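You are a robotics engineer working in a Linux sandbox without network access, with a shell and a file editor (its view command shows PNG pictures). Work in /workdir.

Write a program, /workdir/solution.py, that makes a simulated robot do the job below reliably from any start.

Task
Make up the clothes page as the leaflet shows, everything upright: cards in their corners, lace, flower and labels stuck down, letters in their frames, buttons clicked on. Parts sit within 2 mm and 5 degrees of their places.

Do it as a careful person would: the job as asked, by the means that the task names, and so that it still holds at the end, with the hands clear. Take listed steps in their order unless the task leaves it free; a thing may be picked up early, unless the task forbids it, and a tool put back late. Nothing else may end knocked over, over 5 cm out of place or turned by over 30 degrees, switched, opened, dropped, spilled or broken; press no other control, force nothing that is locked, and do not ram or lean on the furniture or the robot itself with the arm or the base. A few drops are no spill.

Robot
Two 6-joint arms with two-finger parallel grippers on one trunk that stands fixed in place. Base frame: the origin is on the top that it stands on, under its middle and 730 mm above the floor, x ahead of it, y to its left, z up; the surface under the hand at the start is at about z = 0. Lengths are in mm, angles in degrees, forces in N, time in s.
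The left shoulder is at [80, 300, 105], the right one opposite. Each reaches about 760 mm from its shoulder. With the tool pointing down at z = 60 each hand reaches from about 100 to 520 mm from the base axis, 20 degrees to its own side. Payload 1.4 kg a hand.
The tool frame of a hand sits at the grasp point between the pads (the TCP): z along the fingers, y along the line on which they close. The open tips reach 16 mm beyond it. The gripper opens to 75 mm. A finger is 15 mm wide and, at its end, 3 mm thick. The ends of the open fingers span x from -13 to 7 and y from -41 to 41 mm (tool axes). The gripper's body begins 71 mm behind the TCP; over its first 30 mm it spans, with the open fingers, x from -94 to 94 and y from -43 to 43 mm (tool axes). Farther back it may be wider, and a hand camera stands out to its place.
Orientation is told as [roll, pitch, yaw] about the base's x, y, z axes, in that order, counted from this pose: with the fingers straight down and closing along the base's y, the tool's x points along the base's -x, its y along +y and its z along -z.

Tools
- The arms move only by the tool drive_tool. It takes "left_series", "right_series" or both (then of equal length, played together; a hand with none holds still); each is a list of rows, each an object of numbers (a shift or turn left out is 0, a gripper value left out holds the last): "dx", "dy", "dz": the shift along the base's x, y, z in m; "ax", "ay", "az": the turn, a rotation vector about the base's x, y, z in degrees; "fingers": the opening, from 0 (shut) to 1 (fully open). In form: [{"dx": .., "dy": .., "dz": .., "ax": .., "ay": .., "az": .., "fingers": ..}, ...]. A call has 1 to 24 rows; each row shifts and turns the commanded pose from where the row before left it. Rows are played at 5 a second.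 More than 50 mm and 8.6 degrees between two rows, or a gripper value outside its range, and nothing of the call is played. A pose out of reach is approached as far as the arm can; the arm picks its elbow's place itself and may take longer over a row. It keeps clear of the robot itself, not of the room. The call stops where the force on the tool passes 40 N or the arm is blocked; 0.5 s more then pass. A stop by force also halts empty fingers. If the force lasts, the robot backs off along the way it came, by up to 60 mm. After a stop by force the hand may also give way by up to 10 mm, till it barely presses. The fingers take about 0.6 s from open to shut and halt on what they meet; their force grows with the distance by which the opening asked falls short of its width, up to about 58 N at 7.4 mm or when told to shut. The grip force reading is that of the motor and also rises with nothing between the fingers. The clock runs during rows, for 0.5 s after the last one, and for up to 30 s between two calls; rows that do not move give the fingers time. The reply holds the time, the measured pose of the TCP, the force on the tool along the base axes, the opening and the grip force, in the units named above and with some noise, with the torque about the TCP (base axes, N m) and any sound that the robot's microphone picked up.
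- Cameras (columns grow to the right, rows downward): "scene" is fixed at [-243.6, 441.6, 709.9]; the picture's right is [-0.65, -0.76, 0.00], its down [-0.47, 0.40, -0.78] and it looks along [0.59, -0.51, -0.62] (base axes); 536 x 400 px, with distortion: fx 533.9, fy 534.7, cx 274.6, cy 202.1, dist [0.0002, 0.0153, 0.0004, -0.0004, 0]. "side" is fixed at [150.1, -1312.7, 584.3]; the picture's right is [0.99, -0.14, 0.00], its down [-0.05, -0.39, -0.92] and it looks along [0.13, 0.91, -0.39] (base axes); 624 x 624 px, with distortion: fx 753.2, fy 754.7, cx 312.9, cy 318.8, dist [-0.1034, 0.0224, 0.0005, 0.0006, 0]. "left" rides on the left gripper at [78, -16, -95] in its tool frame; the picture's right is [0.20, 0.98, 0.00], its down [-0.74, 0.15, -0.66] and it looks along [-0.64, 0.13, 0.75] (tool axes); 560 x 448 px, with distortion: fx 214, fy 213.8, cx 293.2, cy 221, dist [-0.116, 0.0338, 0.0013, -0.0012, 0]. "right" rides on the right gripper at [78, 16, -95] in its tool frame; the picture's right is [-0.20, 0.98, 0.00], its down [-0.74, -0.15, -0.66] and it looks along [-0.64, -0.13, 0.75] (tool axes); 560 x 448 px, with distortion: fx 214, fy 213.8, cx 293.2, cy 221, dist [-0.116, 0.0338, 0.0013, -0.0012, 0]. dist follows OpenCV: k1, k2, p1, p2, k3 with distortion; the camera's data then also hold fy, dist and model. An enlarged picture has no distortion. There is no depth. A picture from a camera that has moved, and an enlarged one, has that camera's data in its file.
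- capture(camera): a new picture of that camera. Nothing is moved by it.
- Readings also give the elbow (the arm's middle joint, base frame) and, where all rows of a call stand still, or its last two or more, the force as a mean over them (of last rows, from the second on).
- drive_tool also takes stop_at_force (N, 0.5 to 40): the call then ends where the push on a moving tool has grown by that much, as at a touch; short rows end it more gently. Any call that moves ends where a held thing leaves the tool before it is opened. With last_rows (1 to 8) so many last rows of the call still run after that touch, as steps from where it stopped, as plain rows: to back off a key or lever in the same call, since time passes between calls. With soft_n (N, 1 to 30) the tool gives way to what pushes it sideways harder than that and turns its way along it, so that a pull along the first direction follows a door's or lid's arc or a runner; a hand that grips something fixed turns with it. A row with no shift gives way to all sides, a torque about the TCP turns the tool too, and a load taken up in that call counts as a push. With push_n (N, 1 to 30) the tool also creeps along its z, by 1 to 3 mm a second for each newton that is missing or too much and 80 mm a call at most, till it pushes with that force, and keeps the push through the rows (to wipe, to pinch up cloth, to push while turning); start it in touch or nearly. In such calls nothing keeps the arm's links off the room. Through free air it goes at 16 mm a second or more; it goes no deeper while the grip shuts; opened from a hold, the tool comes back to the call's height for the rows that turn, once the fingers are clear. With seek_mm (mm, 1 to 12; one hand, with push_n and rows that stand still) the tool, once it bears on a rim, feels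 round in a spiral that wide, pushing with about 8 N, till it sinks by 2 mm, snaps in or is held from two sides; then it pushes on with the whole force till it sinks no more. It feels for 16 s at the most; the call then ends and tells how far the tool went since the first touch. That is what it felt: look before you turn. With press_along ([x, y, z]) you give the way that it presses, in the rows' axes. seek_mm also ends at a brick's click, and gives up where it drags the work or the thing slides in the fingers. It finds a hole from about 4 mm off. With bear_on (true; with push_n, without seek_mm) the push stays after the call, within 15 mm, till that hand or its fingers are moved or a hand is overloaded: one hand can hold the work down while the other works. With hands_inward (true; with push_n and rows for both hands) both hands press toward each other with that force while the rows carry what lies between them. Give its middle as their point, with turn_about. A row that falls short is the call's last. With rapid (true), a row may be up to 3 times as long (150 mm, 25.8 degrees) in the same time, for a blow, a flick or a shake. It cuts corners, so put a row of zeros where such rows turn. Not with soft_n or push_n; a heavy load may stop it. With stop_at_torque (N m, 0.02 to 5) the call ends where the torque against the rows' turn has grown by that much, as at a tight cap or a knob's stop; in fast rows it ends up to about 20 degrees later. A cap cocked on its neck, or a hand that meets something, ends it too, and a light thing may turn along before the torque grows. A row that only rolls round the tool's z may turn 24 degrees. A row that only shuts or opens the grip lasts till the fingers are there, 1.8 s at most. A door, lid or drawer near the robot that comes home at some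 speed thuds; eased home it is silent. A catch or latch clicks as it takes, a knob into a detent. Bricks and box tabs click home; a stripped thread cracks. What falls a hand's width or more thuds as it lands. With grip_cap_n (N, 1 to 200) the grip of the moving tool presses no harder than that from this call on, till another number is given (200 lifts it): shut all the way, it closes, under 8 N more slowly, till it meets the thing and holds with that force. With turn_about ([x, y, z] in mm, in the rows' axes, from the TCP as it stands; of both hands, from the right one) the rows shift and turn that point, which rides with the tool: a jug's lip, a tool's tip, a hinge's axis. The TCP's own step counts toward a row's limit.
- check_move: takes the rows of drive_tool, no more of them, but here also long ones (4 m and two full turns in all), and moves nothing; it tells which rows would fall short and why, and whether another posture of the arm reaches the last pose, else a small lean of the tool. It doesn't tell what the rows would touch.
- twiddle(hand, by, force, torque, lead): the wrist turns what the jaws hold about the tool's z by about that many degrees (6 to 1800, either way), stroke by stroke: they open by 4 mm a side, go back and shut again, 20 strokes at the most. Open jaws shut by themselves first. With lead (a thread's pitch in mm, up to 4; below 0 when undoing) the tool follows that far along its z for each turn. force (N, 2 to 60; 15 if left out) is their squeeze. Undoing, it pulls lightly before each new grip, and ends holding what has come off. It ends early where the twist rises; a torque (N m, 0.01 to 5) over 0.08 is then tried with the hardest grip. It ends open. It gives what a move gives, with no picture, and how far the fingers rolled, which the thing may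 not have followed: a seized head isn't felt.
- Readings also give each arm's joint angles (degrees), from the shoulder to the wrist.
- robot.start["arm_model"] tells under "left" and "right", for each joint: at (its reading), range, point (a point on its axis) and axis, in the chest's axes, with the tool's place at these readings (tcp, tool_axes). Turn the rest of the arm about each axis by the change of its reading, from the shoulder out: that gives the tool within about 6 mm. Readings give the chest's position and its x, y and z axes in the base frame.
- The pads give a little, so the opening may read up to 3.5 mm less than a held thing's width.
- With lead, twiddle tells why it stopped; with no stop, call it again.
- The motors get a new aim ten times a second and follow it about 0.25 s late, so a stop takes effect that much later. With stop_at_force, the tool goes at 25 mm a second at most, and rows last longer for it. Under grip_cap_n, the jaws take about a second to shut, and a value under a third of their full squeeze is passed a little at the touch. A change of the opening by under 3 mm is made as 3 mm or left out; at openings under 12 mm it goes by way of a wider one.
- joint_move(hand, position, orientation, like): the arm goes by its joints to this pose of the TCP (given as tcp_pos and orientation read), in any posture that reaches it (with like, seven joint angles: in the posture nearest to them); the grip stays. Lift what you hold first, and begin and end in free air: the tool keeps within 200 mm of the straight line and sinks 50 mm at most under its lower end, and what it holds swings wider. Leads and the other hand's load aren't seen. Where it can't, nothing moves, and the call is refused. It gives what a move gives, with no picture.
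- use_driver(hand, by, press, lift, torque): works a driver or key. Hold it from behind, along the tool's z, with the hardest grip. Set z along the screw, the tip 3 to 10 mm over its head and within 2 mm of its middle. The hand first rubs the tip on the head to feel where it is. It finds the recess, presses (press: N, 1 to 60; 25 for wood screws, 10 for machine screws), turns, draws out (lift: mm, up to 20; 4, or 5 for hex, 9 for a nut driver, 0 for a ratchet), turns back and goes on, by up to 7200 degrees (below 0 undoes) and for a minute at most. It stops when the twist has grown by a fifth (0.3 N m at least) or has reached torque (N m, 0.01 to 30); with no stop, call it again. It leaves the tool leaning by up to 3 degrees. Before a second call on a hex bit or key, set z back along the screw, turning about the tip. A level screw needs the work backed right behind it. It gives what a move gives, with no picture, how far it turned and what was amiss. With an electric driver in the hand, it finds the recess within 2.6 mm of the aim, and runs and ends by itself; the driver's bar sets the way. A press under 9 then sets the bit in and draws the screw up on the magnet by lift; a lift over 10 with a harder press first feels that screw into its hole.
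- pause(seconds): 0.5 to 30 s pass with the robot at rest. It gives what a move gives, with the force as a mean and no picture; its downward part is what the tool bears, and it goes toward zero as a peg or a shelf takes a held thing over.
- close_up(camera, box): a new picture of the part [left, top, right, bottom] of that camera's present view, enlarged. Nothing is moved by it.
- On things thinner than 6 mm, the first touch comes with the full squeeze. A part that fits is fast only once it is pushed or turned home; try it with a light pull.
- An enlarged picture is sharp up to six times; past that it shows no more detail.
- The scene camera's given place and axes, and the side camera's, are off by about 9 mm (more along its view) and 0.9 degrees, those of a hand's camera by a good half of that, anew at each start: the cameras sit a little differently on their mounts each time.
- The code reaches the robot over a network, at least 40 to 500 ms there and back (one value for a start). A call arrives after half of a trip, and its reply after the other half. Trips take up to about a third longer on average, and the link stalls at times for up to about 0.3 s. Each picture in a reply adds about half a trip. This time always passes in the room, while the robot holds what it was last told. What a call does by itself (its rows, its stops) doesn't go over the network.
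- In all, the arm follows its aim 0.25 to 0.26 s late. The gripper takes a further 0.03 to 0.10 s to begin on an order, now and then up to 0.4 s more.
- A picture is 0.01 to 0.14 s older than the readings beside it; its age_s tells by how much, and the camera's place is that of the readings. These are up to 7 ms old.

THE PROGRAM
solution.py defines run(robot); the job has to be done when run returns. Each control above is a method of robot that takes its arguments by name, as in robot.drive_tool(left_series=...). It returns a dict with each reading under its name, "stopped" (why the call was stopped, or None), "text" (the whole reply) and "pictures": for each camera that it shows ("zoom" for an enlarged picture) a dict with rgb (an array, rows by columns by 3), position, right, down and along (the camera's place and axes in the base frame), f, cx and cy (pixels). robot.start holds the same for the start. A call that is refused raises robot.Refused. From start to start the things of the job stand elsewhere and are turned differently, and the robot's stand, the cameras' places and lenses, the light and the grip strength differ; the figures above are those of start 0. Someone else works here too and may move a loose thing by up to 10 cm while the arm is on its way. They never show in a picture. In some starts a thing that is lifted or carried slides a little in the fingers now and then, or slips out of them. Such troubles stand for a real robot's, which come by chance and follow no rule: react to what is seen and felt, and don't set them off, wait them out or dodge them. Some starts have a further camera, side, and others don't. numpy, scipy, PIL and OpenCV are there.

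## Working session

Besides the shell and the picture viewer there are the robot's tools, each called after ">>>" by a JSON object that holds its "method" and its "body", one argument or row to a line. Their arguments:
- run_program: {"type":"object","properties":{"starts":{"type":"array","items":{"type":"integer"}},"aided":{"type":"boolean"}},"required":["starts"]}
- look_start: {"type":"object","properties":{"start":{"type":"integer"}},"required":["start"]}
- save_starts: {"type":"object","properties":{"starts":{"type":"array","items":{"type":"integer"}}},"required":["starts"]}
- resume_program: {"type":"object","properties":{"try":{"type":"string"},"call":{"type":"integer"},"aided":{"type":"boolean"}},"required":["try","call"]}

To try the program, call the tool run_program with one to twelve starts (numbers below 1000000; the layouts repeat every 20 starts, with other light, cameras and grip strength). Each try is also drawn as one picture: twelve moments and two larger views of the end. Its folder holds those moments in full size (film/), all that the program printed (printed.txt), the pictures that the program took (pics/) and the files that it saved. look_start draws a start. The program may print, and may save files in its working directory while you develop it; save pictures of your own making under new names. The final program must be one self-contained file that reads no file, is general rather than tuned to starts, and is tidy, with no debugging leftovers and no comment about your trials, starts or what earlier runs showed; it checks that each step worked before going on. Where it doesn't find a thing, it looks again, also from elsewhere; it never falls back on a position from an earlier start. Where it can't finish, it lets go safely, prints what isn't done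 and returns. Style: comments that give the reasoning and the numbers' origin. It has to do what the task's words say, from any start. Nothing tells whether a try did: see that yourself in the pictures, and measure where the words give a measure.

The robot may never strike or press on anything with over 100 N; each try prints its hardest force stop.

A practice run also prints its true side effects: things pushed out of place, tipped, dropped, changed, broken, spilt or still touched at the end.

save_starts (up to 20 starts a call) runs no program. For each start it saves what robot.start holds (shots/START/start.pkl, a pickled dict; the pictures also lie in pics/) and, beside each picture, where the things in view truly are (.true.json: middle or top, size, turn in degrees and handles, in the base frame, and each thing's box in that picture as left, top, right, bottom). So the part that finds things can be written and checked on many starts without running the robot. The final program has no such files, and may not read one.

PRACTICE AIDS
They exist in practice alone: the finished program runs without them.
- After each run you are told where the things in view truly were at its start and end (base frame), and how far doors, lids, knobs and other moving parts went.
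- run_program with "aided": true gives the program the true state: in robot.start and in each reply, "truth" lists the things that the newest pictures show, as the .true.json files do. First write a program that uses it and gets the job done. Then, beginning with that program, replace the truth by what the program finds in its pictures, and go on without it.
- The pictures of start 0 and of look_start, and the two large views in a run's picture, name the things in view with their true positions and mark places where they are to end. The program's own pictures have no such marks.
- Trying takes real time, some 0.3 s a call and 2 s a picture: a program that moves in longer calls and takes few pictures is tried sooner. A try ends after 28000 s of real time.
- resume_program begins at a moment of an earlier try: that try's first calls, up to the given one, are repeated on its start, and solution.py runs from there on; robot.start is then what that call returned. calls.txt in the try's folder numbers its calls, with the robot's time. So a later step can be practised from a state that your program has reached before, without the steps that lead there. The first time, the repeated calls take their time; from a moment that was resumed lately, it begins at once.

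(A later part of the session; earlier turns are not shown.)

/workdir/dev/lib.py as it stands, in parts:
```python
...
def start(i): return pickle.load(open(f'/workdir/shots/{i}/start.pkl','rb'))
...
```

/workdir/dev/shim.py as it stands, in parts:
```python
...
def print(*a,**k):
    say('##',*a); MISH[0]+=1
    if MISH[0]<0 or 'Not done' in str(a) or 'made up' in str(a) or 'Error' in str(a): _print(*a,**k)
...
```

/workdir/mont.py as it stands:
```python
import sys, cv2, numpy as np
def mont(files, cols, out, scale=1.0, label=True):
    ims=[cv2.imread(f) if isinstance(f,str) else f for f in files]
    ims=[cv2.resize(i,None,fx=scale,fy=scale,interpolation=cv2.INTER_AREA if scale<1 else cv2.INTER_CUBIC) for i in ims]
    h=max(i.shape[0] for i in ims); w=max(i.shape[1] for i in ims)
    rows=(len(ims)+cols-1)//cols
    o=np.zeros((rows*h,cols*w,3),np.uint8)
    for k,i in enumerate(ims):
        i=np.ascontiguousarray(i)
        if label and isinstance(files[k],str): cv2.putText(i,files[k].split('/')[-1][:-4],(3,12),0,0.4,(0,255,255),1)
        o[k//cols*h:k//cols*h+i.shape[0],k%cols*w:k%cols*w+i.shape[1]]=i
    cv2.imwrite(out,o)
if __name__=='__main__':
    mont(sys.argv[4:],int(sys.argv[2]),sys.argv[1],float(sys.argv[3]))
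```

View /workdir/v/a.png

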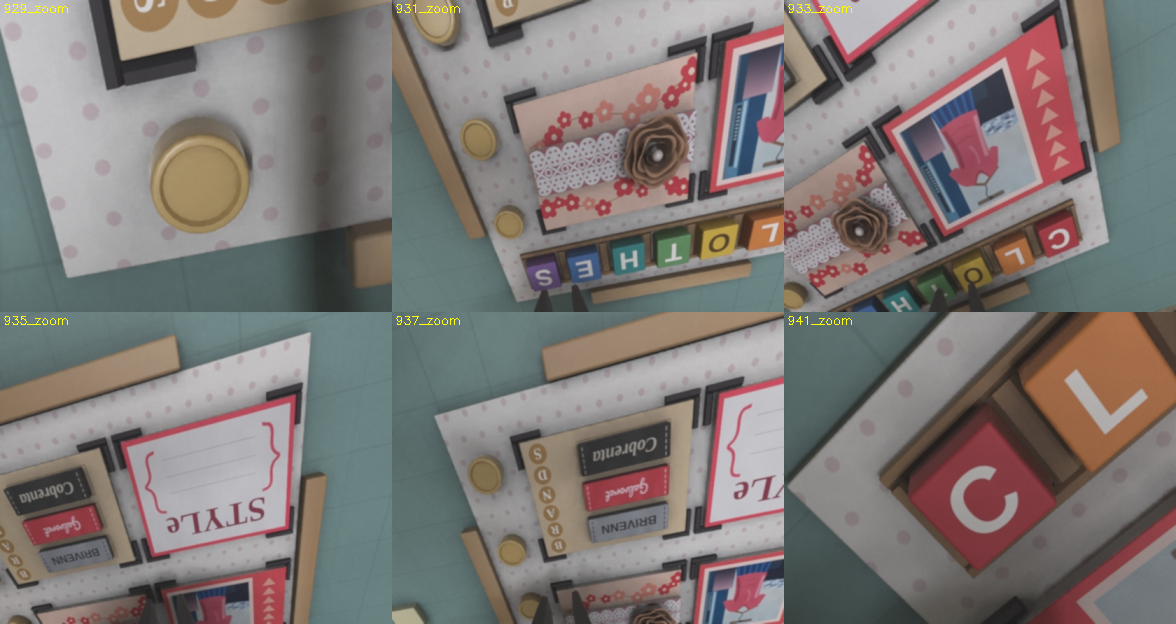

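>>> {"method": "run_program", "body": {
  "starts": [208,209,210,211,212,213,214,215]
}}

```text
start 208: the program ran to its end; ended at 1805 s after 870 calls; force stops 0; side effects: none; picture: runs/034_start208/film.png
truly, at the start (base frame, mm): outfit card middle [453.0, 185.0, 28.0], turned -90.0 degrees; floral card middle [353.0, 310.0, 28.0], turned -90.0 degrees; style card middle [353.0, 185.0, 28.0], turned -90.0 degrees; brands card middle [453.0, 310.0, 28.0], turned -90.0 degrees; lace trim middle [258.0, 290.0, 27.0], turned -90.0 degrees; peach flower middle [258.0, 175.0, 33.0], turned -90.0 degrees; clothing label middle [338.0, -280.0, 28.0], turned -90.0 degrees; clothing label middle [338.0, -365.0, 28.0], turned -90.0 degrees; clothing label middle [338.0, -195.0, 28.0], turned -90.0 degrees; letter tile middle [332.0, -448.0, 6.0], turned -23.0 degrees; letter tile middle [491.0, -358.0, 24.0], turned 140.0 degrees; letter tile middle [506.0, -271.0, 24.0], turned -138.0 degrees; letter tile middle [478.0, -95.0, 24.0], turned 38.0 degrees; letter tile middle [489.0, -400.0, 24.0], turned -154.0 degrees; letter tile middle [465.0, 7.0, 24.0], turned 174.0 degrees; letter tile middle [468.0, -250.0, 24.0], turned -94.0 degrees
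truly, at the end (base frame, mm): outfit card middle [364.0, 37.0, 25.0], turned -90.0 degrees; floral card middle [363.0, -48.0, 25.0], turned -90.0 degrees; style card middle [283.0, 38.0, 25.0], turned -90.0 degrees; brands card middle [283.0, -49.0, 25.0], turned -90.0 degrees; lace trim middle [364.0, -49.0, 29.0], turned -90.0 degrees; peach flower middle [363.0, -30.0, 39.0], turned -90.0 degrees; clothing label middle [300.0, -41.0, 30.0], turned -90.0 degrees; clothing label middle [284.0, -40.0, 30.0], turned -90.0 degrees; clothing label middle [266.0, -41.0, 30.0], turned -91.0 degrees; letter tile middle [418.0, 55.0, 28.0], turned -90.0 degrees; letter tile middle [418.0, 30.0, 28.0], turned -90.0 degrees; letter tile middle [418.0, 5.0, 28.0], turned -90.0 degrees; letter tile middle [417.0, -21.0, 28.0], turned -90.0 degrees; letter tile middle [418.0, -45.0, 28.0], turned -90.0 degrees; letter tile middle [418.0, -71.0, 28.0], turned -90.0 degrees; letter tile middle [417.0, -95.0, 28.0], turned -90.0 degrees
The page is made up.

start 209: the program ran to its end; ended at 1398 s after 817 calls; force stops 0; side effects: none; picture: runs/034_start209/film.png
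truly, at the start (base frame, mm): outfit card middle [453.0, 85.0, 28.0], turned -90.0 degrees; floral card middle [353.0, 210.0, 28.0], turned -90.0 degrees; style card middle [353.0, 85.0, 28.0], turned -90.0 degrees; brands card middle [453.0, 210.0, 28.0], turned -90.0 degrees; lace trim middle [258.0, 190.0, 27.0], turned -90.0 degrees; peach flower middle [258.0, 75.0, 33.0], turned -90.0 degrees; clothing label middle [338.0, -380.0, 28.0], turned -90.0 degrees; clothing label middle [338.0, -465.0, 28.0], turned -90.0 degrees; clothing label middle [338.0, -295.0, 28.0], turned -90.0 degrees; letter tile middle [443.0, -535.0, 6.0], turned 88.0 degrees; letter tile middle [389.0, -488.0, 24.0], turned -131.0 degrees; letter tile middle [385.0, -392.0, 24.0], turned -41.0 degrees; letter tile middle [435.0, 21.0, 24.0], turned -144.0 degrees; letter tile middle [504.0, -454.0, 24.0], turned 31.0 degrees; letter tile middle [502.0, -74.0, 24.0], turned 115.0 degrees; letter tile middle [402.0, -352.0, 24.0], turned -116.0 degrees
truly, at the end (base frame, mm): outfit card middle [363.0, -63.0, 25.0], turned -90.0 degrees; floral card middle [363.0, -149.0, 25.0], turned -90.0 degrees; style card middle [284.0, -62.0, 25.0], turned -90.0 degrees; brands card middle [283.0, -149.0, 25.0], turned -90.0 degrees; lace trim middle [363.0, -150.0, 29.0], turned -90.0 degrees; peach flower middle [364.0, -131.0, 39.0], turned -90.0 degrees; clothing label middle [299.0, -141.0, 30.0], turned -90.0 degrees; clothing label middle [283.0, -140.0, 30.0], turned -90.0 degrees; clothing label middle [266.0, -141.0, 30.0], turned -91.0 degrees; letter tile middle [418.0, -45.0, 28.0], turned -90.0 degrees; letter tile middle [417.0, -70.0, 28.0], turned -90.0 degrees; letter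 tile middle [417.0, -95.0, 28.0], turned -90.0 degrees; letter tile middle [418.0, -120.0, 28.0], turned -90.0 degrees; letter tile middle [417.0, -145.0, 28.0], turned -90.0 degrees; letter tile middle [417.0, -170.0, 28.0], turned -90.0 degrees; letter tile middle [418.0, -195.0, 28.0], turned -90.0 degrees
The page is made up.

start 210: the program ran to its end; ended at 1817 s after 1024 calls; force stops 0; side effects: none; picture: runs/034_start210/film.png
truly, at the start (base frame, mm): outfit card middle [453.0, 135.0, 28.0], turned -90.0 degrees; floral card middle [353.0, 260.0, 28.0], turned -90.0 degrees; style card middle [353.0, 135.0, 28.0], turned -90.0 degrees; brands card middle [453.0, 260.0, 28.0], turned -90.0 degrees; lace trim middle [258.0, 240.0, 27.0], turned -90.0 degrees; peach flower middle [258.0, 125.0, 33.0], turned -90.0 degrees; clothing label middle [338.0, -330.0, 28.0], turned -90.0 degrees; clothing label middle [338.0, -415.0, 28.0], turned -90.0 degrees; clothing label middle [338.0, -245.0, 28.0], turned -90.0 degrees; letter tile middle [375.0, -298.0, 24.0], turned 51.0 degrees; letter tile middle [525.0, -445.0, 9.0], turned 91.0 degrees; letter tile middle [540.0, -362.0, 6.0], turned -69.0 degrees; letter tile middle [493.0, -120.0, 24.0], turned -16.0 degrees; letter tile middle [458.0, -366.0, 24.0], turned -61.0 degrees; letter tile middle [481.0, -184.0, 24.0], turned 158.0 degrees; letter tile middle [494.0, -307.0, 24.0], turned 55.0 degrees
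truly, at the end (base frame, mm): outfit card middle [363.0, -12.0, 25.0], turned -90.0 degrees; floral card middle [363.0, -99.0, 25.0], turned -90.0 degrees; style card middle [283.0, -13.0, 25.0], turned -90.0 degrees; brands card middle [283.0, -99.0, 25.0], turned -90.0 degrees; lace trim middle [363.0, -98.0, 29.0], turned -90.0 degrees; peach flower middle [364.0, -81.0, 39.0], turned -91.0 degrees; clothing label middle [300.0, -91.0, 30.0], turned -90.0 degrees; clothing label middle [282.0, -91.0, 30.0], turned -90.0 degrees; clothing label middle [266.0, -90.0, 30.0], turned -90.0 degrees; letter tile middle [417.0, 5.0, 28.0], turned -90.0 degrees; letter tile middle [417.0, -19.0, 28.0], turned -90.0 degrees; letter tile middle [417.0, -44.0, 28.0], turned -90.0 degrees; letter tile middle [418.0, -70.0, 28.0], turned -90.0 degrees; letter tile middle [417.0, -94.0, 28.0], turned -90.0 degrees; letter tile middle [418.0, -119.0, 28.0], turned -90.0 degrees; letter tile middle [418.0, -144.0, 28.0], turned -90.0 degrees
style card: stopped in row 5 (left hand): the held thing left the tool; the commanded pose is now the measured one
letter O: stopped in row 13 (right hand): the held thing left the tool; the commanded pose is now the measured one
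letter O: stopped in row 16 (right hand): the held thing left the tool; the commanded pose is now the measured one
letter T: it is not where it was seen
letter T: it does not go in
The page is made up.

start 211: the program ran to its end; ended at 1642 s after 847 calls; force stops 0; side effects: none; picture: runs/034_start211/film.png
truly, at the start (base frame, mm): outfit card middle [453.0, 135.0, 28.0], turned -90.0 degrees; floral card middle [353.0, 260.0, 28.0], turned -90.0 degrees; style card middle [353.0, 135.0, 28.0], turned -90.0 degrees; brands card middle [453.0, 260.0, 28.0], turned -90.0 degrees; lace trim middle [258.0, 240.0, 27.0], turned -90.0 degrees; peach flower middle [258.0, 125.0, 33.0], turned -90.0 degrees; clothing label middle [338.0, -330.0, 28.0], turned -90.0 degrees; clothing label middle [338.0, -415.0, 28.0], turned -90.0 degrees; clothing label middle [338.0, -245.0, 28.0], turned -90.0 degrees; letter tile middle [422.0, -352.0, 24.0], turned 103.0 degrees; letter tile middle [507.0, -423.0, 24.0], turned -46.0 degrees; letter tile middle [510.0, -361.0, 24.0], turned 82.0 degrees; letter tile middle [476.0, 27.0, 24.0], turned 14.0 degrees; letter tile middle [438.0, -445.0, 24.0], turned 31.0 degrees; letter tile middle [478.0, -195.0, 24.0], turned -9.0 degrees; letter tile middle [397.0, -455.0, 24.0], turned 51.0 degrees
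truly, at the end (base frame, mm): outfit card middle [363.0, -12.0, 25.0], turned -90.0 degrees; floral card middle [363.0, -98.0, 25.0], turned -90.0 degrees; style card middle [283.0, -12.0, 25.0], turned -90.0 degrees; brands card middle [283.0, -98.0, 25.0], turned -90.0 degrees; lace trim middle [363.0, -99.0, 29.0], turned -90.0 degrees; peach flower middle [363.0, -82.0, 39.0], turned -90.0 degrees; clothing label middle [300.0, -90.0, 30.0], turned -91.0 degrees; clothing label middle [283.0, -90.0, 30.0], turned -90.0 degrees; clothing label middle [266.0, -90.0, 30.0], turned -90.0 degrees; letter tile middle [418.0, 5.0, 28.0], turned -90.0 degrees; letter tile middle [418.0, -20.0, 28.0], turned -90.0 degrees; letter tile middle [417.0, -45.0, 28.0], turned -90.0 degrees; letter tile middle [418.0, -70.0, 28.0], turned -90.0 degrees; letter tile middle [417.0, -95.0, 28.0], turned -90.0 degrees; letter tile middle [418.0, -120.0, 28.0], turned -90.0 degrees; letter tile middle [418.0, -144.0, 28.0], turned -90.0 degrees
The page is made up.

start 212: the program ran to its end; ended at 1501 s after 837 calls; force stops 0; side effects: none; picture: runs/034_start212/film.png
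truly, at the start (base frame, mm): outfit card middle [453.0, 85.0, 28.0], turned -90.0 degrees; floral card middle [353.0, 210.0, 28.0], turned -90.0 degrees; style card middle [353.0, 85.0, 28.0], turned -90.0 degrees; brands card middle [453.0, 210.0, 28.0], turned -90.0 degrees; lace trim middle [258.0, 190.0, 27.0], turned -90.0 degrees; peach flower middle [258.0, 75.0, 33.0], turned -90.0 degrees; clothing label middle [338.0, -380.0, 28.0], turned -90.0 degrees; clothing label middle [338.0, -465.0, 28.0], turned -90.0 degrees; clothing label middle [338.0, -295.0, 28.0], turned -90.0 degrees; letter tile middle [463.0, -501.0, 24.0], turned -127.0 degrees; letter tile middle [455.0, -440.0, 24.0], turned -119.0 degrees; letter tile middle [412.0, -369.0, 24.0], turned -55.0 degrees; letter tile middle [464.0, -88.0, 24.0], turned -65.0 degrees; letter tile middle [536.0, -509.0, 9.0], turned 69.0 degrees; letter tile middle [478.0, -14.0, 24.0], turned 12.0 degrees; letter tile middle [423.0, -499.0, 24.0], turned 81.0 degrees
truly, at the end (base frame, mm): outfit card middle [363.0, -62.0, 25.0], turned -90.0 degrees; floral card middle [363.0, -149.0, 25.0], turned -90.0 degrees; style card middle [283.0, -62.0, 25.0], turned -90.0 degrees; brands card middle [283.0, -148.0, 25.0], turned -90.0 degrees; lace trim middle [363.0, -149.0, 29.0], turned -90.0 degrees; peach flower middle [364.0, -131.0, 39.0], turned -90.0 degrees; clothing label middle [300.0, -140.0, 30.0], turned -90.0 degrees; clothing label middle [283.0, -140.0, 30.0], turned -90.0 degrees; clothing label middle [266.0, -140.0, 30.0], turned -90.0 degrees; letter tile middle [417.0, -45.0, 28.0], turned -90.0 degrees; letter tile middle [418.0, -69.0, 28.0], turned -90.0 degrees; letter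 tile middle [418.0, -94.0, 28.0], turned -90.0 degrees; letter tile middle [418.0, -120.0, 28.0], turned -90.0 degrees; letter tile middle [417.0, -145.0, 28.0], turned -90.0 degrees; letter tile middle [417.0, -170.0, 28.0], turned -90.0 degrees; letter tile middle [417.0, -195.0, 28.0], turned -90.0 degrees
letter L: stopped in row 1 (right hand): the held thing left the tool; the commanded pose is now the measured one
The page is made up.

start 213: the program ran to its end; ended at 1699 s after 905 calls; force stops 0; side effects: none; picture: runs/034_start213/film.png
truly, at the start (base frame, mm): outfit card middle [453.0, 185.0, 28.0], turned -90.0 degrees; floral card middle [353.0, 310.0, 28.0], turned -90.0 degrees; style card middle [353.0, 185.0, 28.0], turned -90.0 degrees; brands card middle [453.0, 310.0, 28.0], turned -90.0 degrees; lace trim middle [258.0, 290.0, 27.0], turned -90.0 degrees; peach flower middle [258.0, 175.0, 33.0], turned -90.0 degrees; clothing label middle [338.0, -280.0, 28.0], turned -90.0 degrees; clothing label middle [338.0, -365.0, 28.0], turned -90.0 degrees; clothing label middle [338.0, -195.0, 28.0], turned -90.0 degrees; letter tile middle [445.0, -353.0, 24.0], turned 30.0 degrees; letter tile middle [441.0, -291.0, 24.0], turned -32.0 degrees; letter tile middle [465.0, -405.0, 24.0], turned 10.0 degrees; letter tile middle [491.0, -64.0, 24.0], turned -80.0 degrees; letter tile middle [382.0, -390.0, 24.0], turned -127.0 degrees; letter tile middle [438.0, -147.0, 24.0], turned -103.0 degrees; letter tile middle [431.0, -406.0, 24.0], turned -76.0 degrees
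truly, at the end (base frame, mm): outfit card middle [363.0, 37.0, 25.0], turned -90.0 degrees; floral card middle [363.0, -49.0, 25.0], turned -90.0 degrees; style card middle [283.0, 37.0, 25.0], turned -90.0 degrees; brands card middle [283.0, -50.0, 25.0], turned -90.0 degrees; lace trim middle [363.0, -48.0, 29.0], turned -90.0 degrees; peach flower middle [363.0, -31.0, 39.0], turned -90.0 degrees; clothing label middle [300.0, -42.0, 30.0], turned -90.0 degrees; clothing label middle [283.0, -42.0, 30.0], turned -90.0 degrees; clothing label middle [266.0, -41.0, 30.0], turned -90.0 degrees; letter tile middle [417.0, 55.0, 28.0], turned -90.0 degrees; letter tile middle [418.0, 29.0, 28.0], turned -90.0 degrees; letter tile middle [417.0, 5.0, 28.0], turned -90.0 degrees; letter tile middle [417.0, -20.0, 28.0], turned -90.0 degrees; letter tile middle [417.0, -45.0, 28.0], turned -90.0 degrees; letter tile middle [417.0, -71.0, 28.0], turned -90.0 degrees; letter tile middle [417.0, -95.0, 28.0], turned -90.0 degrees
The page is made up.

start 214: the program ran to its end; ended at 1518 s after 827 calls; force stops 0; side effects: none; picture: runs/034_start214/film.png
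truly, at the start (base frame, mm): outfit card middle [453.0, 135.0, 28.0], turned -90.0 degrees; floral card middle [353.0, 260.0, 28.0], turned -90.0 degrees; style card middle [353.0, 135.0, 28.0], turned -90.0 degrees; brands card middle [453.0, 260.0, 28.0], turned -90.0 degrees; lace trim middle [258.0, 240.0, 27.0], turned -90.0 degrees; peach flower middle [258.0, 125.0, 33.0], turned -90.0 degrees; clothing label middle [338.0, -330.0, 28.0], turned -90.0 degrees; clothing label middle [338.0, -415.0, 28.0], turned -90.0 degrees; clothing label middle [338.0, -245.0, 28.0], turned -90.0 degrees; letter tile middle [371.0, -307.0, 24.0], turned -23.0 degrees; letter tile middle [387.0, -451.0, 24.0], turned -12.0 degrees; letter tile middle [502.0, -407.0, 24.0], turned -90.0 degrees; letter tile middle [472.0, -27.0, 24.0], turned 134.0 degrees; letter tile middle [317.0, -470.0, 10.0], turned -90.0 degrees; letter tile middle [476.0, -121.0, 24.0], turned 170.0 degrees; letter tile middle [456.0, -481.0, 9.0], turned -35.0 degrees
truly, at the end (base frame, mm): outfit card middle [363.0, -12.0, 25.0], turned -90.0 degrees; floral card middle [364.0, -99.0, 25.0], turned -90.0 degrees; style card middle [283.0, -12.0, 25.0], turned -90.0 degrees; brands card middle [284.0, -99.0, 25.0], turned -90.0 degrees; lace trim middle [364.0, -99.0, 29.0], turned -90.0 degrees; peach flower middle [364.0, -80.0, 39.0], turned -90.0 degrees; clothing label middle [300.0, -91.0, 30.0], turned -90.0 degrees; clothing label middle [283.0, -91.0, 30.0], turned -90.0 degrees; clothing label middle [266.0, -90.0, 30.0], turned -90.0 degrees; letter tile middle [417.0, 5.0, 28.0], turned -90.0 degrees; letter tile middle [417.0, -20.0, 28.0], turned -90.0 degrees; letter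 tile middle [418.0, -44.0, 28.0], turned -90.0 degrees; letter tile middle [417.0, -70.0, 28.0], turned -90.0 degrees; letter tile middle [417.0, -95.0, 28.0], turned -90.0 degrees; letter tile middle [417.0, -120.0, 28.0], turned -90.0 degrees; letter tile middle [417.0, -145.0, 28.0], turned -90.0 degrees
The page is made up.

start 215: the program ran to its end; ended at 2049 s after 949 calls; force stops 1, the hardest at 40 N; side effects: none; picture: runs/034_start215/film.png
truly, at the start (base frame, mm): outfit card middle [453.0, 85.0, 28.0], turned -90.0 degrees; floral card middle [353.0, 210.0, 28.0], turned -90.0 degrees; style card middle [353.0, 85.0, 28.0], turned -90.0 degrees; brands card middle [453.0, 210.0, 28.0], turned -90.0 degrees; lace trim middle [258.0, 190.0, 27.0], turned -90.0 degrees; peach flower middle [258.0, 75.0, 33.0], turned -90.0 degrees; clothing label middle [338.0, -380.0, 28.0], turned -90.0 degrees; clothing label middle [338.0, -465.0, 28.0], turned -90.0 degrees; clothing label middle [338.0, -295.0, 28.0], turned -90.0 degrees; letter tile middle [377.0, -367.0, 24.0], turned -135.0 degrees; letter tile middle [463.0, -370.0, 24.0], turned -95.0 degrees; letter tile middle [503.0, -507.0, 24.0], turned 119.0 degrees; letter tile middle [479.0, -157.0, 24.0], turned -132.0 degrees; letter tile middle [542.0, -376.0, 6.0], turned 96.0 degrees; letter tile middle [400.0, -287.0, 24.0], turned 26.0 degrees; letter tile middle [479.0, -539.0, 6.0], turned -51.0 degrees
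truly, at the end (base frame, mm): outfit card middle [363.0, -63.0, 25.0], turned -90.0 degrees; floral card middle [364.0, -150.0, 25.0], turned -90.0 degrees; style card middle [283.0, -63.0, 25.0], turned -90.0 degrees; brands card middle [284.0, -150.0, 25.0], turned -90.0 degrees; lace trim middle [364.0, -150.0, 29.0], turned -90.0 degrees; peach flower middle [364.0, -131.0, 39.0], turned -90.0 degrees; clothing label middle [300.0, -141.0, 30.0], turned -90.0 degrees; clothing label middle [283.0, -141.0, 30.0], turned -90.0 degrees; clothing label middle [266.0, -141.0, 30.0], turned -90.0 degrees; letter tile middle [417.0, -46.0, 28.0], turned -90.0 degrees; letter tile middle [417.0, -71.0, 28.0], turned -90.0 degrees; letter tile middle [417.0, -96.0, 28.0], turned -90.0 degrees; letter tile middle [417.0, -121.0, 28.0], turned -90.0 degrees; letter tile middle [417.0, -146.0, 28.0], turned -90.0 degrees; letter tile middle [417.0, -170.0, 28.0], turned -90.0 degrees; letter tile middle [417.0, -196.0, 28.0], turned -90.0 degrees
button 3: stopped in row 2 (right hand): the force on the tool passed its limit at 40 N (the readings are from after the stop); the commanded pose is now the measured one
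The page is made up.
```

```bash
cd /workdir && cat > dev/lastlook.py <<'E'
"""montage of the look-over close-ups that show the buttons: lastlook.py RUN start..."""
import sys,glob,json
sys.path.insert(0,'/workdir')
from mont import mont
run=sys.argv[1]; fs=[]
for k in sys.argv[2:]:
    z=sorted(glob.glob(f'runs/{run}_start{k}/pics/*_zoom.png'),key=lambda s:int(s.split('/')[-1].split('_')[0]))
    print(k,[s.split('/')[-1].split('_')[0] for s in z[-6:]])
    fs+=[z[-4],z[-1]]
mont(fs,4,'v/a.png',0.6)
E
python3 dev/lastlook.py 034 208 209 210 211 212 213 214 215; sed -n 126,335p solution.py | grep -n "" | sed -n 180,210p
```

```text
208 ['917', '925', '927', '930', '933', '935']
209 ['862', '870', '872', '874', '876', '878']
210 ['1078', '1080', '1082', '1084', '1086', '1089']
211 ['897', '899', '901', '903', '906', '909']
212 ['886', '888', '890', '892', '894', '897']
213 ['957', '959', '962', '964', '966', '969']
214 ['873', '880', '882', '884', '886', '888']
215 ['1000', '1008', '1010', '1012', '1014', '1016']
180:            return edges, roles
181:        return np.concatenate([edges, marks]), np.r_[roles, np.full(len(marks), PRINT)]
182:
183:
184:def kit():
185:    """The parts in the leaflet's order. A colour is log red/green, log blue/green and log
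186:    brightness, all against the page's white."""
187:    colours = {"outfit": (0.25, 0.09, -0.63), "floral": (0.23, -0.04, -0.31),
188:               "style": (0.05, 0.03, -0.2), "brands": (0.1, -0.16, -0.37)}
189:    parts = [Part(name + " card", "card", (*slot, 0), colours[name]) for name, slot in SLOTS.items()]
190:    _, floral, _, brands = parts
191:    x, y = SLOTS["floral"]
192:    lace = Part("lace", "lace", (x, y, 5), (0.07, 0.03, -0.22), floral)
193:    parts += [lace, Part("flower", "flower", (x - 18, y, 9), (0.21, -0.135, -0.9), lace)]
194:    x, y = SLOTS["brands"]
195:    parts += [Part(name + " label", "label", (x - 8, y + up, 5), colour, brands) for name, up, colour in (
196:        ("grey", 17, (-0.02, 0.05, -0.46)), ("red", 0, (0.73, 0.1, -0.67)), ("black", -17, (0, 0, -1.0)))]
197:    tints = (0.82, 0.1), (0.42, -0.45), (0.15, -0.7), (-0.33, -0.33), (-0.62, 0.01), (-0.34, 0.36), (0.22, 0.42)
198:    parts += [Part("letter " + letter, "tile", (*frame, 0), (*tint, -0.8))
199:              for letter, frame, tint in zip("CLOTHES", FRAMES, tints)]
200:    parts += [Part(f"button {n}", "button", (*stud, 0), (0.14, -0.36, -0.55)) for n, stud in enumerate(STUDS, 1)]
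201:    return parts
202:
203:
204:# ---------------------------------------------------------------------------------------------
205:# Pictures
206:# ---------------------------------------------------------------------------------------------
207:
208:BLACK = 5                             # added to pixel values, so that grain in the dark does not pass for colour
209:FEWEST_DOTS, FEWEST_BARS = 8, 10      # a pose has six unknowns; the rest is to tell a true fit from chance
210:
```

View /workdir/v/a.png

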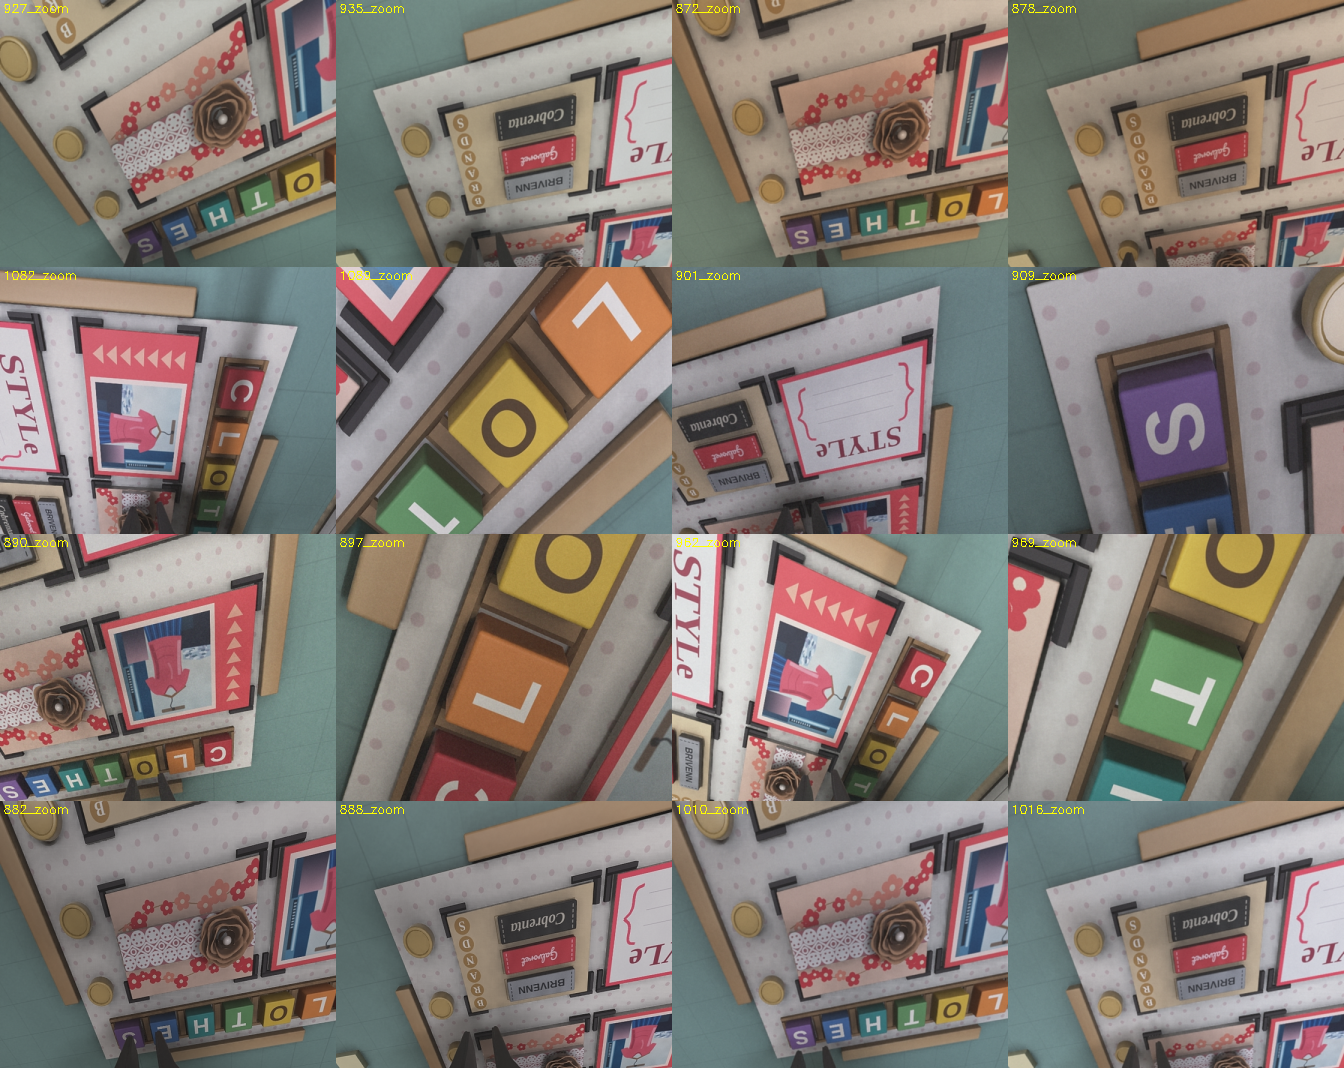

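```bash
cd /workdir && python3 - <<'E'
from mont import mont
fs=[f'runs/034_start{k}/pics/{n}_zoom.png' for k,ns in ((210,(1080,1086)),(211,(897,903)),(212,(888,894)),(213,(959,966))) for n in ns]
mont(fs,4,'v/a.png',0.6)
E
ls runs/034_start215; grep -n -i "stop\|force" runs/034_start215/calls.txt | head; sed -n 2088,2200p solution.py
```

```text
calls.txt
film
film.png
pics
printed.txt
solution.py
        if share < POOR_FIT:
            raise Mishap("it can't be made out between the fingers")
        return inverse(frame) @ seen

    def put(self):
        """Brings the held part to its place on the page."""
        hand, part = self.hand, self.part
        place = part.target() if part.base else self.move.target
        hand.travel(raised(place @ self.move.grasp, HOVER))
        if part.base:
            # Glue takes at a light push but not under the part's own weight. So the part is let go
            # just clear of its place, and can be checked and taken up again before it is pressed down.
            self.hover(place)
            self.let_go(self.move.release, steady=True)
            return
        hand.clicks = 0
        for _ in range(3):
            if self.seat(place, self.line_up(place)):
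                self.let_go(self.move.release)
                return
            hand.lift(12)
        raise Mishap("it does not go in")

    def line_up(self, place):
        """Brings the part to just over its place, from where lower() will land it. Gives its height."""
        hand, part = self.hand, self.part
        meets = LOOSE_GAP if part.base else STUD_HEIGHT if part.kind == "button" else RIM_HEIGHT
        hand.settle(raised(place, meets + 9) @ inverse(self.watch(WIDE_BOX)))
        held = self.watch()
        for allowed in np.linspace(0.6, 1.1, 7):
            if headroom(hand.room.heights(), place @ inverse(held), np.vstack([jaws(self.move.width), BODY])) < -0.7:
                raise Mishap("it sits so in the fingers that they would touch down first")
            hand.settle_within(moved(raised(place, meets), -LAST_DROP * hand.descent()) @ inverse(held),
                               0.45 if part.base else 0.55, 3)
            held = self.watch()
            now = hand.frame() @ held
            height = now[2, 3] - place[2, 3]
            miss = gap(moved(now, hand.descent() * (height - meets)), place)
            if norm(miss[:2]) < allowed and (part.tumbles or abs(miss[5]) < allowed):
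                return height
        raise Mishap("it can't be lined up with its place")

    def hover(self, place):
        """Brings a glued part to within a short drop of its place."""
        hand, part = self.hand, self.part
        for allowed in (0.6, 0.8, 1, np.inf):
            hand.lower(self.line_up(place) - LOOSE_GAP)
            held = self.watch(aloft=False)
            miss = gap(place, hand.frame() @ held)
            part.stuck = miss[2] < 0.3
            if part.stuck or norm(miss[:2]) < allowed:
                return
            hand.lift(12)

    def seat(self, place, height):
        """Lands the part and presses it home. Gives False if it came down on a rim or a stud."""
        hand, part = self.hand, self.part
        hand.lower(height + 4)      # the joints are soft, so 4 mm beyond is a light touch
        resting = hand.aim
        # A small push settles it. That is taken back, so that the picture shows it unloaded.
        hand.press(resting, 3)
        hand.press(resting, -2)
        part.stuck = part.kind == "button" and hand.clicks > 0
        if not part.stuck:
            held = self.watch(aloft=False)
            miss = gap(place, hand.frame() @ held)
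            # The heights are half that of a stud and of a rim.
            if norm(miss[:2]) > 1.5 or miss[2] > (2.2 if part.kind == "button" else 1.3):
                return False
        if part.kind == "button":
            part.stuck = True
            for force in CLICK_PRESSES:
                hand.press(resting, force)
                if hand.clicks:
                    break
            hand.press(resting, 0)
            part.fast = hand.clicks > 0
        return True

    def let_go(self, slack, steady=False):
        self.hand.open(self.move.width + 2 * slack, steady)
        self.part.pose, self.held = self.hand.frame() @ self.held, None
        self.hand.lift(HOVER)

    def lay(self, goal, level, slack):
        """Sets the part down on that level, with the hand at about this pose."""
        hand = self.hand
        goal = raised(goal, level - foot_of(self.part, goal @ self.held))
        hand.travel(raised(goal, HOVER))
        # A stand is narrow; elsewhere some millimetres don't matter.
        hand.settle_within(moved(goal, -7 * hand.descent()), 4 if self.part.tumbles else 1, 3)
        hand.lower(hand.frame()[2, 3] - goal[2, 3] + 1.5)
        self.let_go(slack)

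    def get_clear(self):
        """After a mishap: what is still held goes back to where it lay, and the hand rises."""
        hand, part = self.hand, self.part
        for _ in range(3):
            with attempt(part.name):
                if self.holds() and not part.stuck:
                    hand.lift(20)
                # By now empty fingers have had the time to shut.
                if self.holds() and not part.stuck:
                    self.lay(*self.taken_at)
                elif self.held is not None:
                    self.let_go(self.move.release)
                else:
                    hand.open(max(hand.opening + 4, self.move.width + 2 * self.move.slack))
                    hand.lift(HOVER)
                return


# ---------------------------------------------------------------------------------------------
```

View /workdir/v/a.png

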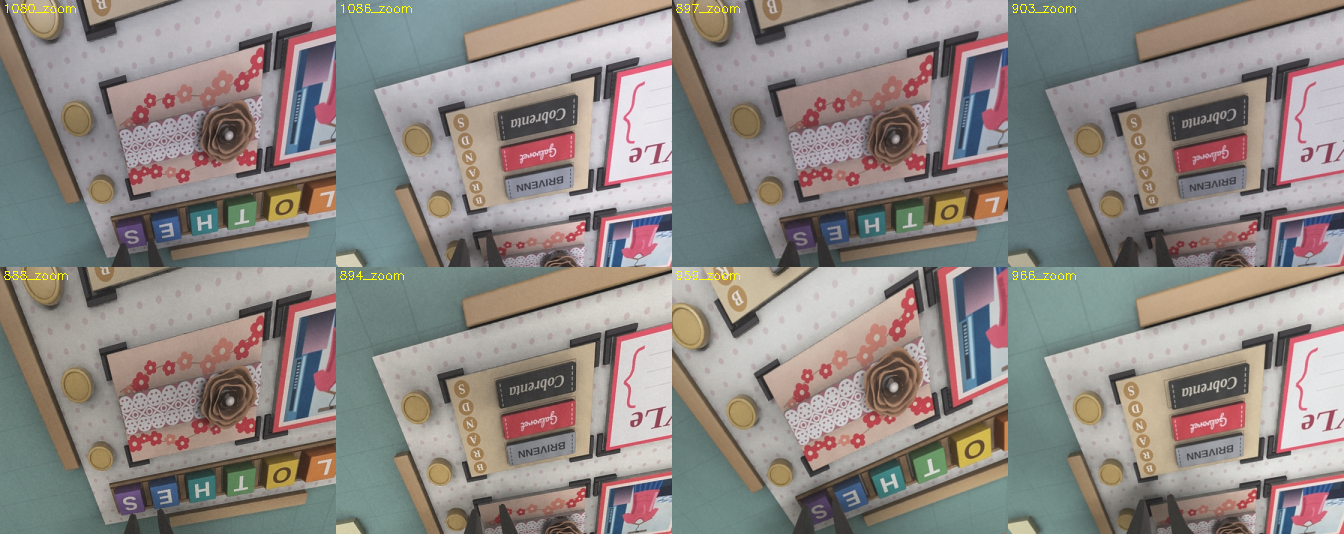

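```bash
cd /workdir && ls runs/034_start215/pics | grep zoom.png | sort -n | tail -48 | tr '\n' ' '; echo; grep -n "CLICK_PRESSES =" solution.py; sed -n 1650,1690p solution.py; python3 - <<'E'
import glob
from mont import mont
z=sorted(glob.glob('runs/034_start215/pics/*_zoom.png'),key=lambda s:int(s.split('/')[-1].split('_')[0]))
mont(z[-34:-4],6,'v/a.png',0.42)
E
```

```text
820_zoom.png 823_zoom.png 826_zoom.png 828_zoom.png 832_zoom.png 837_zoom.png 845_zoom.png 848_zoom.png 851_zoom.png 854_zoom.png 857_zoom.png 859_zoom.png 862_zoom.png 866_zoom.png 874_zoom.png 877_zoom.png 882_zoom.png 890_zoom.png 892_zoom.png 894_zoom.png 903_zoom.png 905_zoom.png 909_zoom.png 912_zoom.png 925_zoom.png 928_zoom.png 932_zoom.png 942_zoom.png 946_zoom.png 949_zoom.png 952_zoom.png 955_zoom.png 957_zoom.png 960_zoom.png 964_zoom.png 972_zoom.png 976_zoom.png 979_zoom.png 983_zoom.png 986_zoom.png 988_zoom.png 995_zoom.png 1000_zoom.png 1008_zoom.png 1010_zoom.png 1012_zoom.png 1014_zoom.png 1016_zoom.png 
2011:CLICK_PRESSES = (10, 14, 18, 22, 26, 30)      # N; a push fit takes 5 to 25
    def descent(self):
        """The step that a millimetre of lower() makes."""
        slopes = self.model.hand(self.angles)[1][:, 1]
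        return slopes / -slopes[2]

    def press(self, resting, force):
        """Winds the motors' springs up from the aim `resting`, so that they push straight down."""
        goal = resting - force * self.model.hand(self.angles)[1][2] / STIFFNESS
        self.drive([*np.linspace(self.aim, goal, 4)[1:], goal, goal, goal])

    def touch(self, goal):
        """Sets the fingertips down on something. Gives the aim with which they rest on it."""
        self.settle(moved(goal, -6 * self.descent()))
        self.lower(self.frame()[2, 3] - goal[2, 3] + 4)
        return self.aim

    def dab(self, goal, force):
        """Presses on something with the fingertips. They leave it briskly, for a fading push would drag it."""
        self.travel(raised(goal, HOVER), 0)
        self.look(WIDE_BOX)
        resting = self.touch(goal)
        above = self.model.solve(self.model.hand, raised(self.model.hand(self.angles)[0], HOVER), self.angles)
        self.press(resting, force)
        self.drive([self.aim] * 5 + [above] * 2)

    def drag(self, start, shift):
        """Draws a thing along under the fingertips, which grip it better than the table does."""
        self.travel(raised(start, HOVER), 0)
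        self.look(WIDE_BOX)
        self.press(self.touch(start), DRAG_PRESS)
        start = inverse(self.drift) @ start
        path = self.model.postures([moved(start, shift * share) for share in np.linspace(0, 1, 18)])
        self.drive([angles - DRAG_PRESS * self.model.hand(angles)[1][2] / STIFFNESS for angles in path])
        self.drive(np.linspace(self.aim, self.angles, 4))
        self.lift(HOVER)

    def shut(self, force):
        """The jolt of the jaws frees the stuck joints, so the motors are first told to stay where they are."""
        self.drive([self.angles - self.lag + EASE] * 5, 0, grip_cap_n=force)

    def open(self, opening, steady=False):
```

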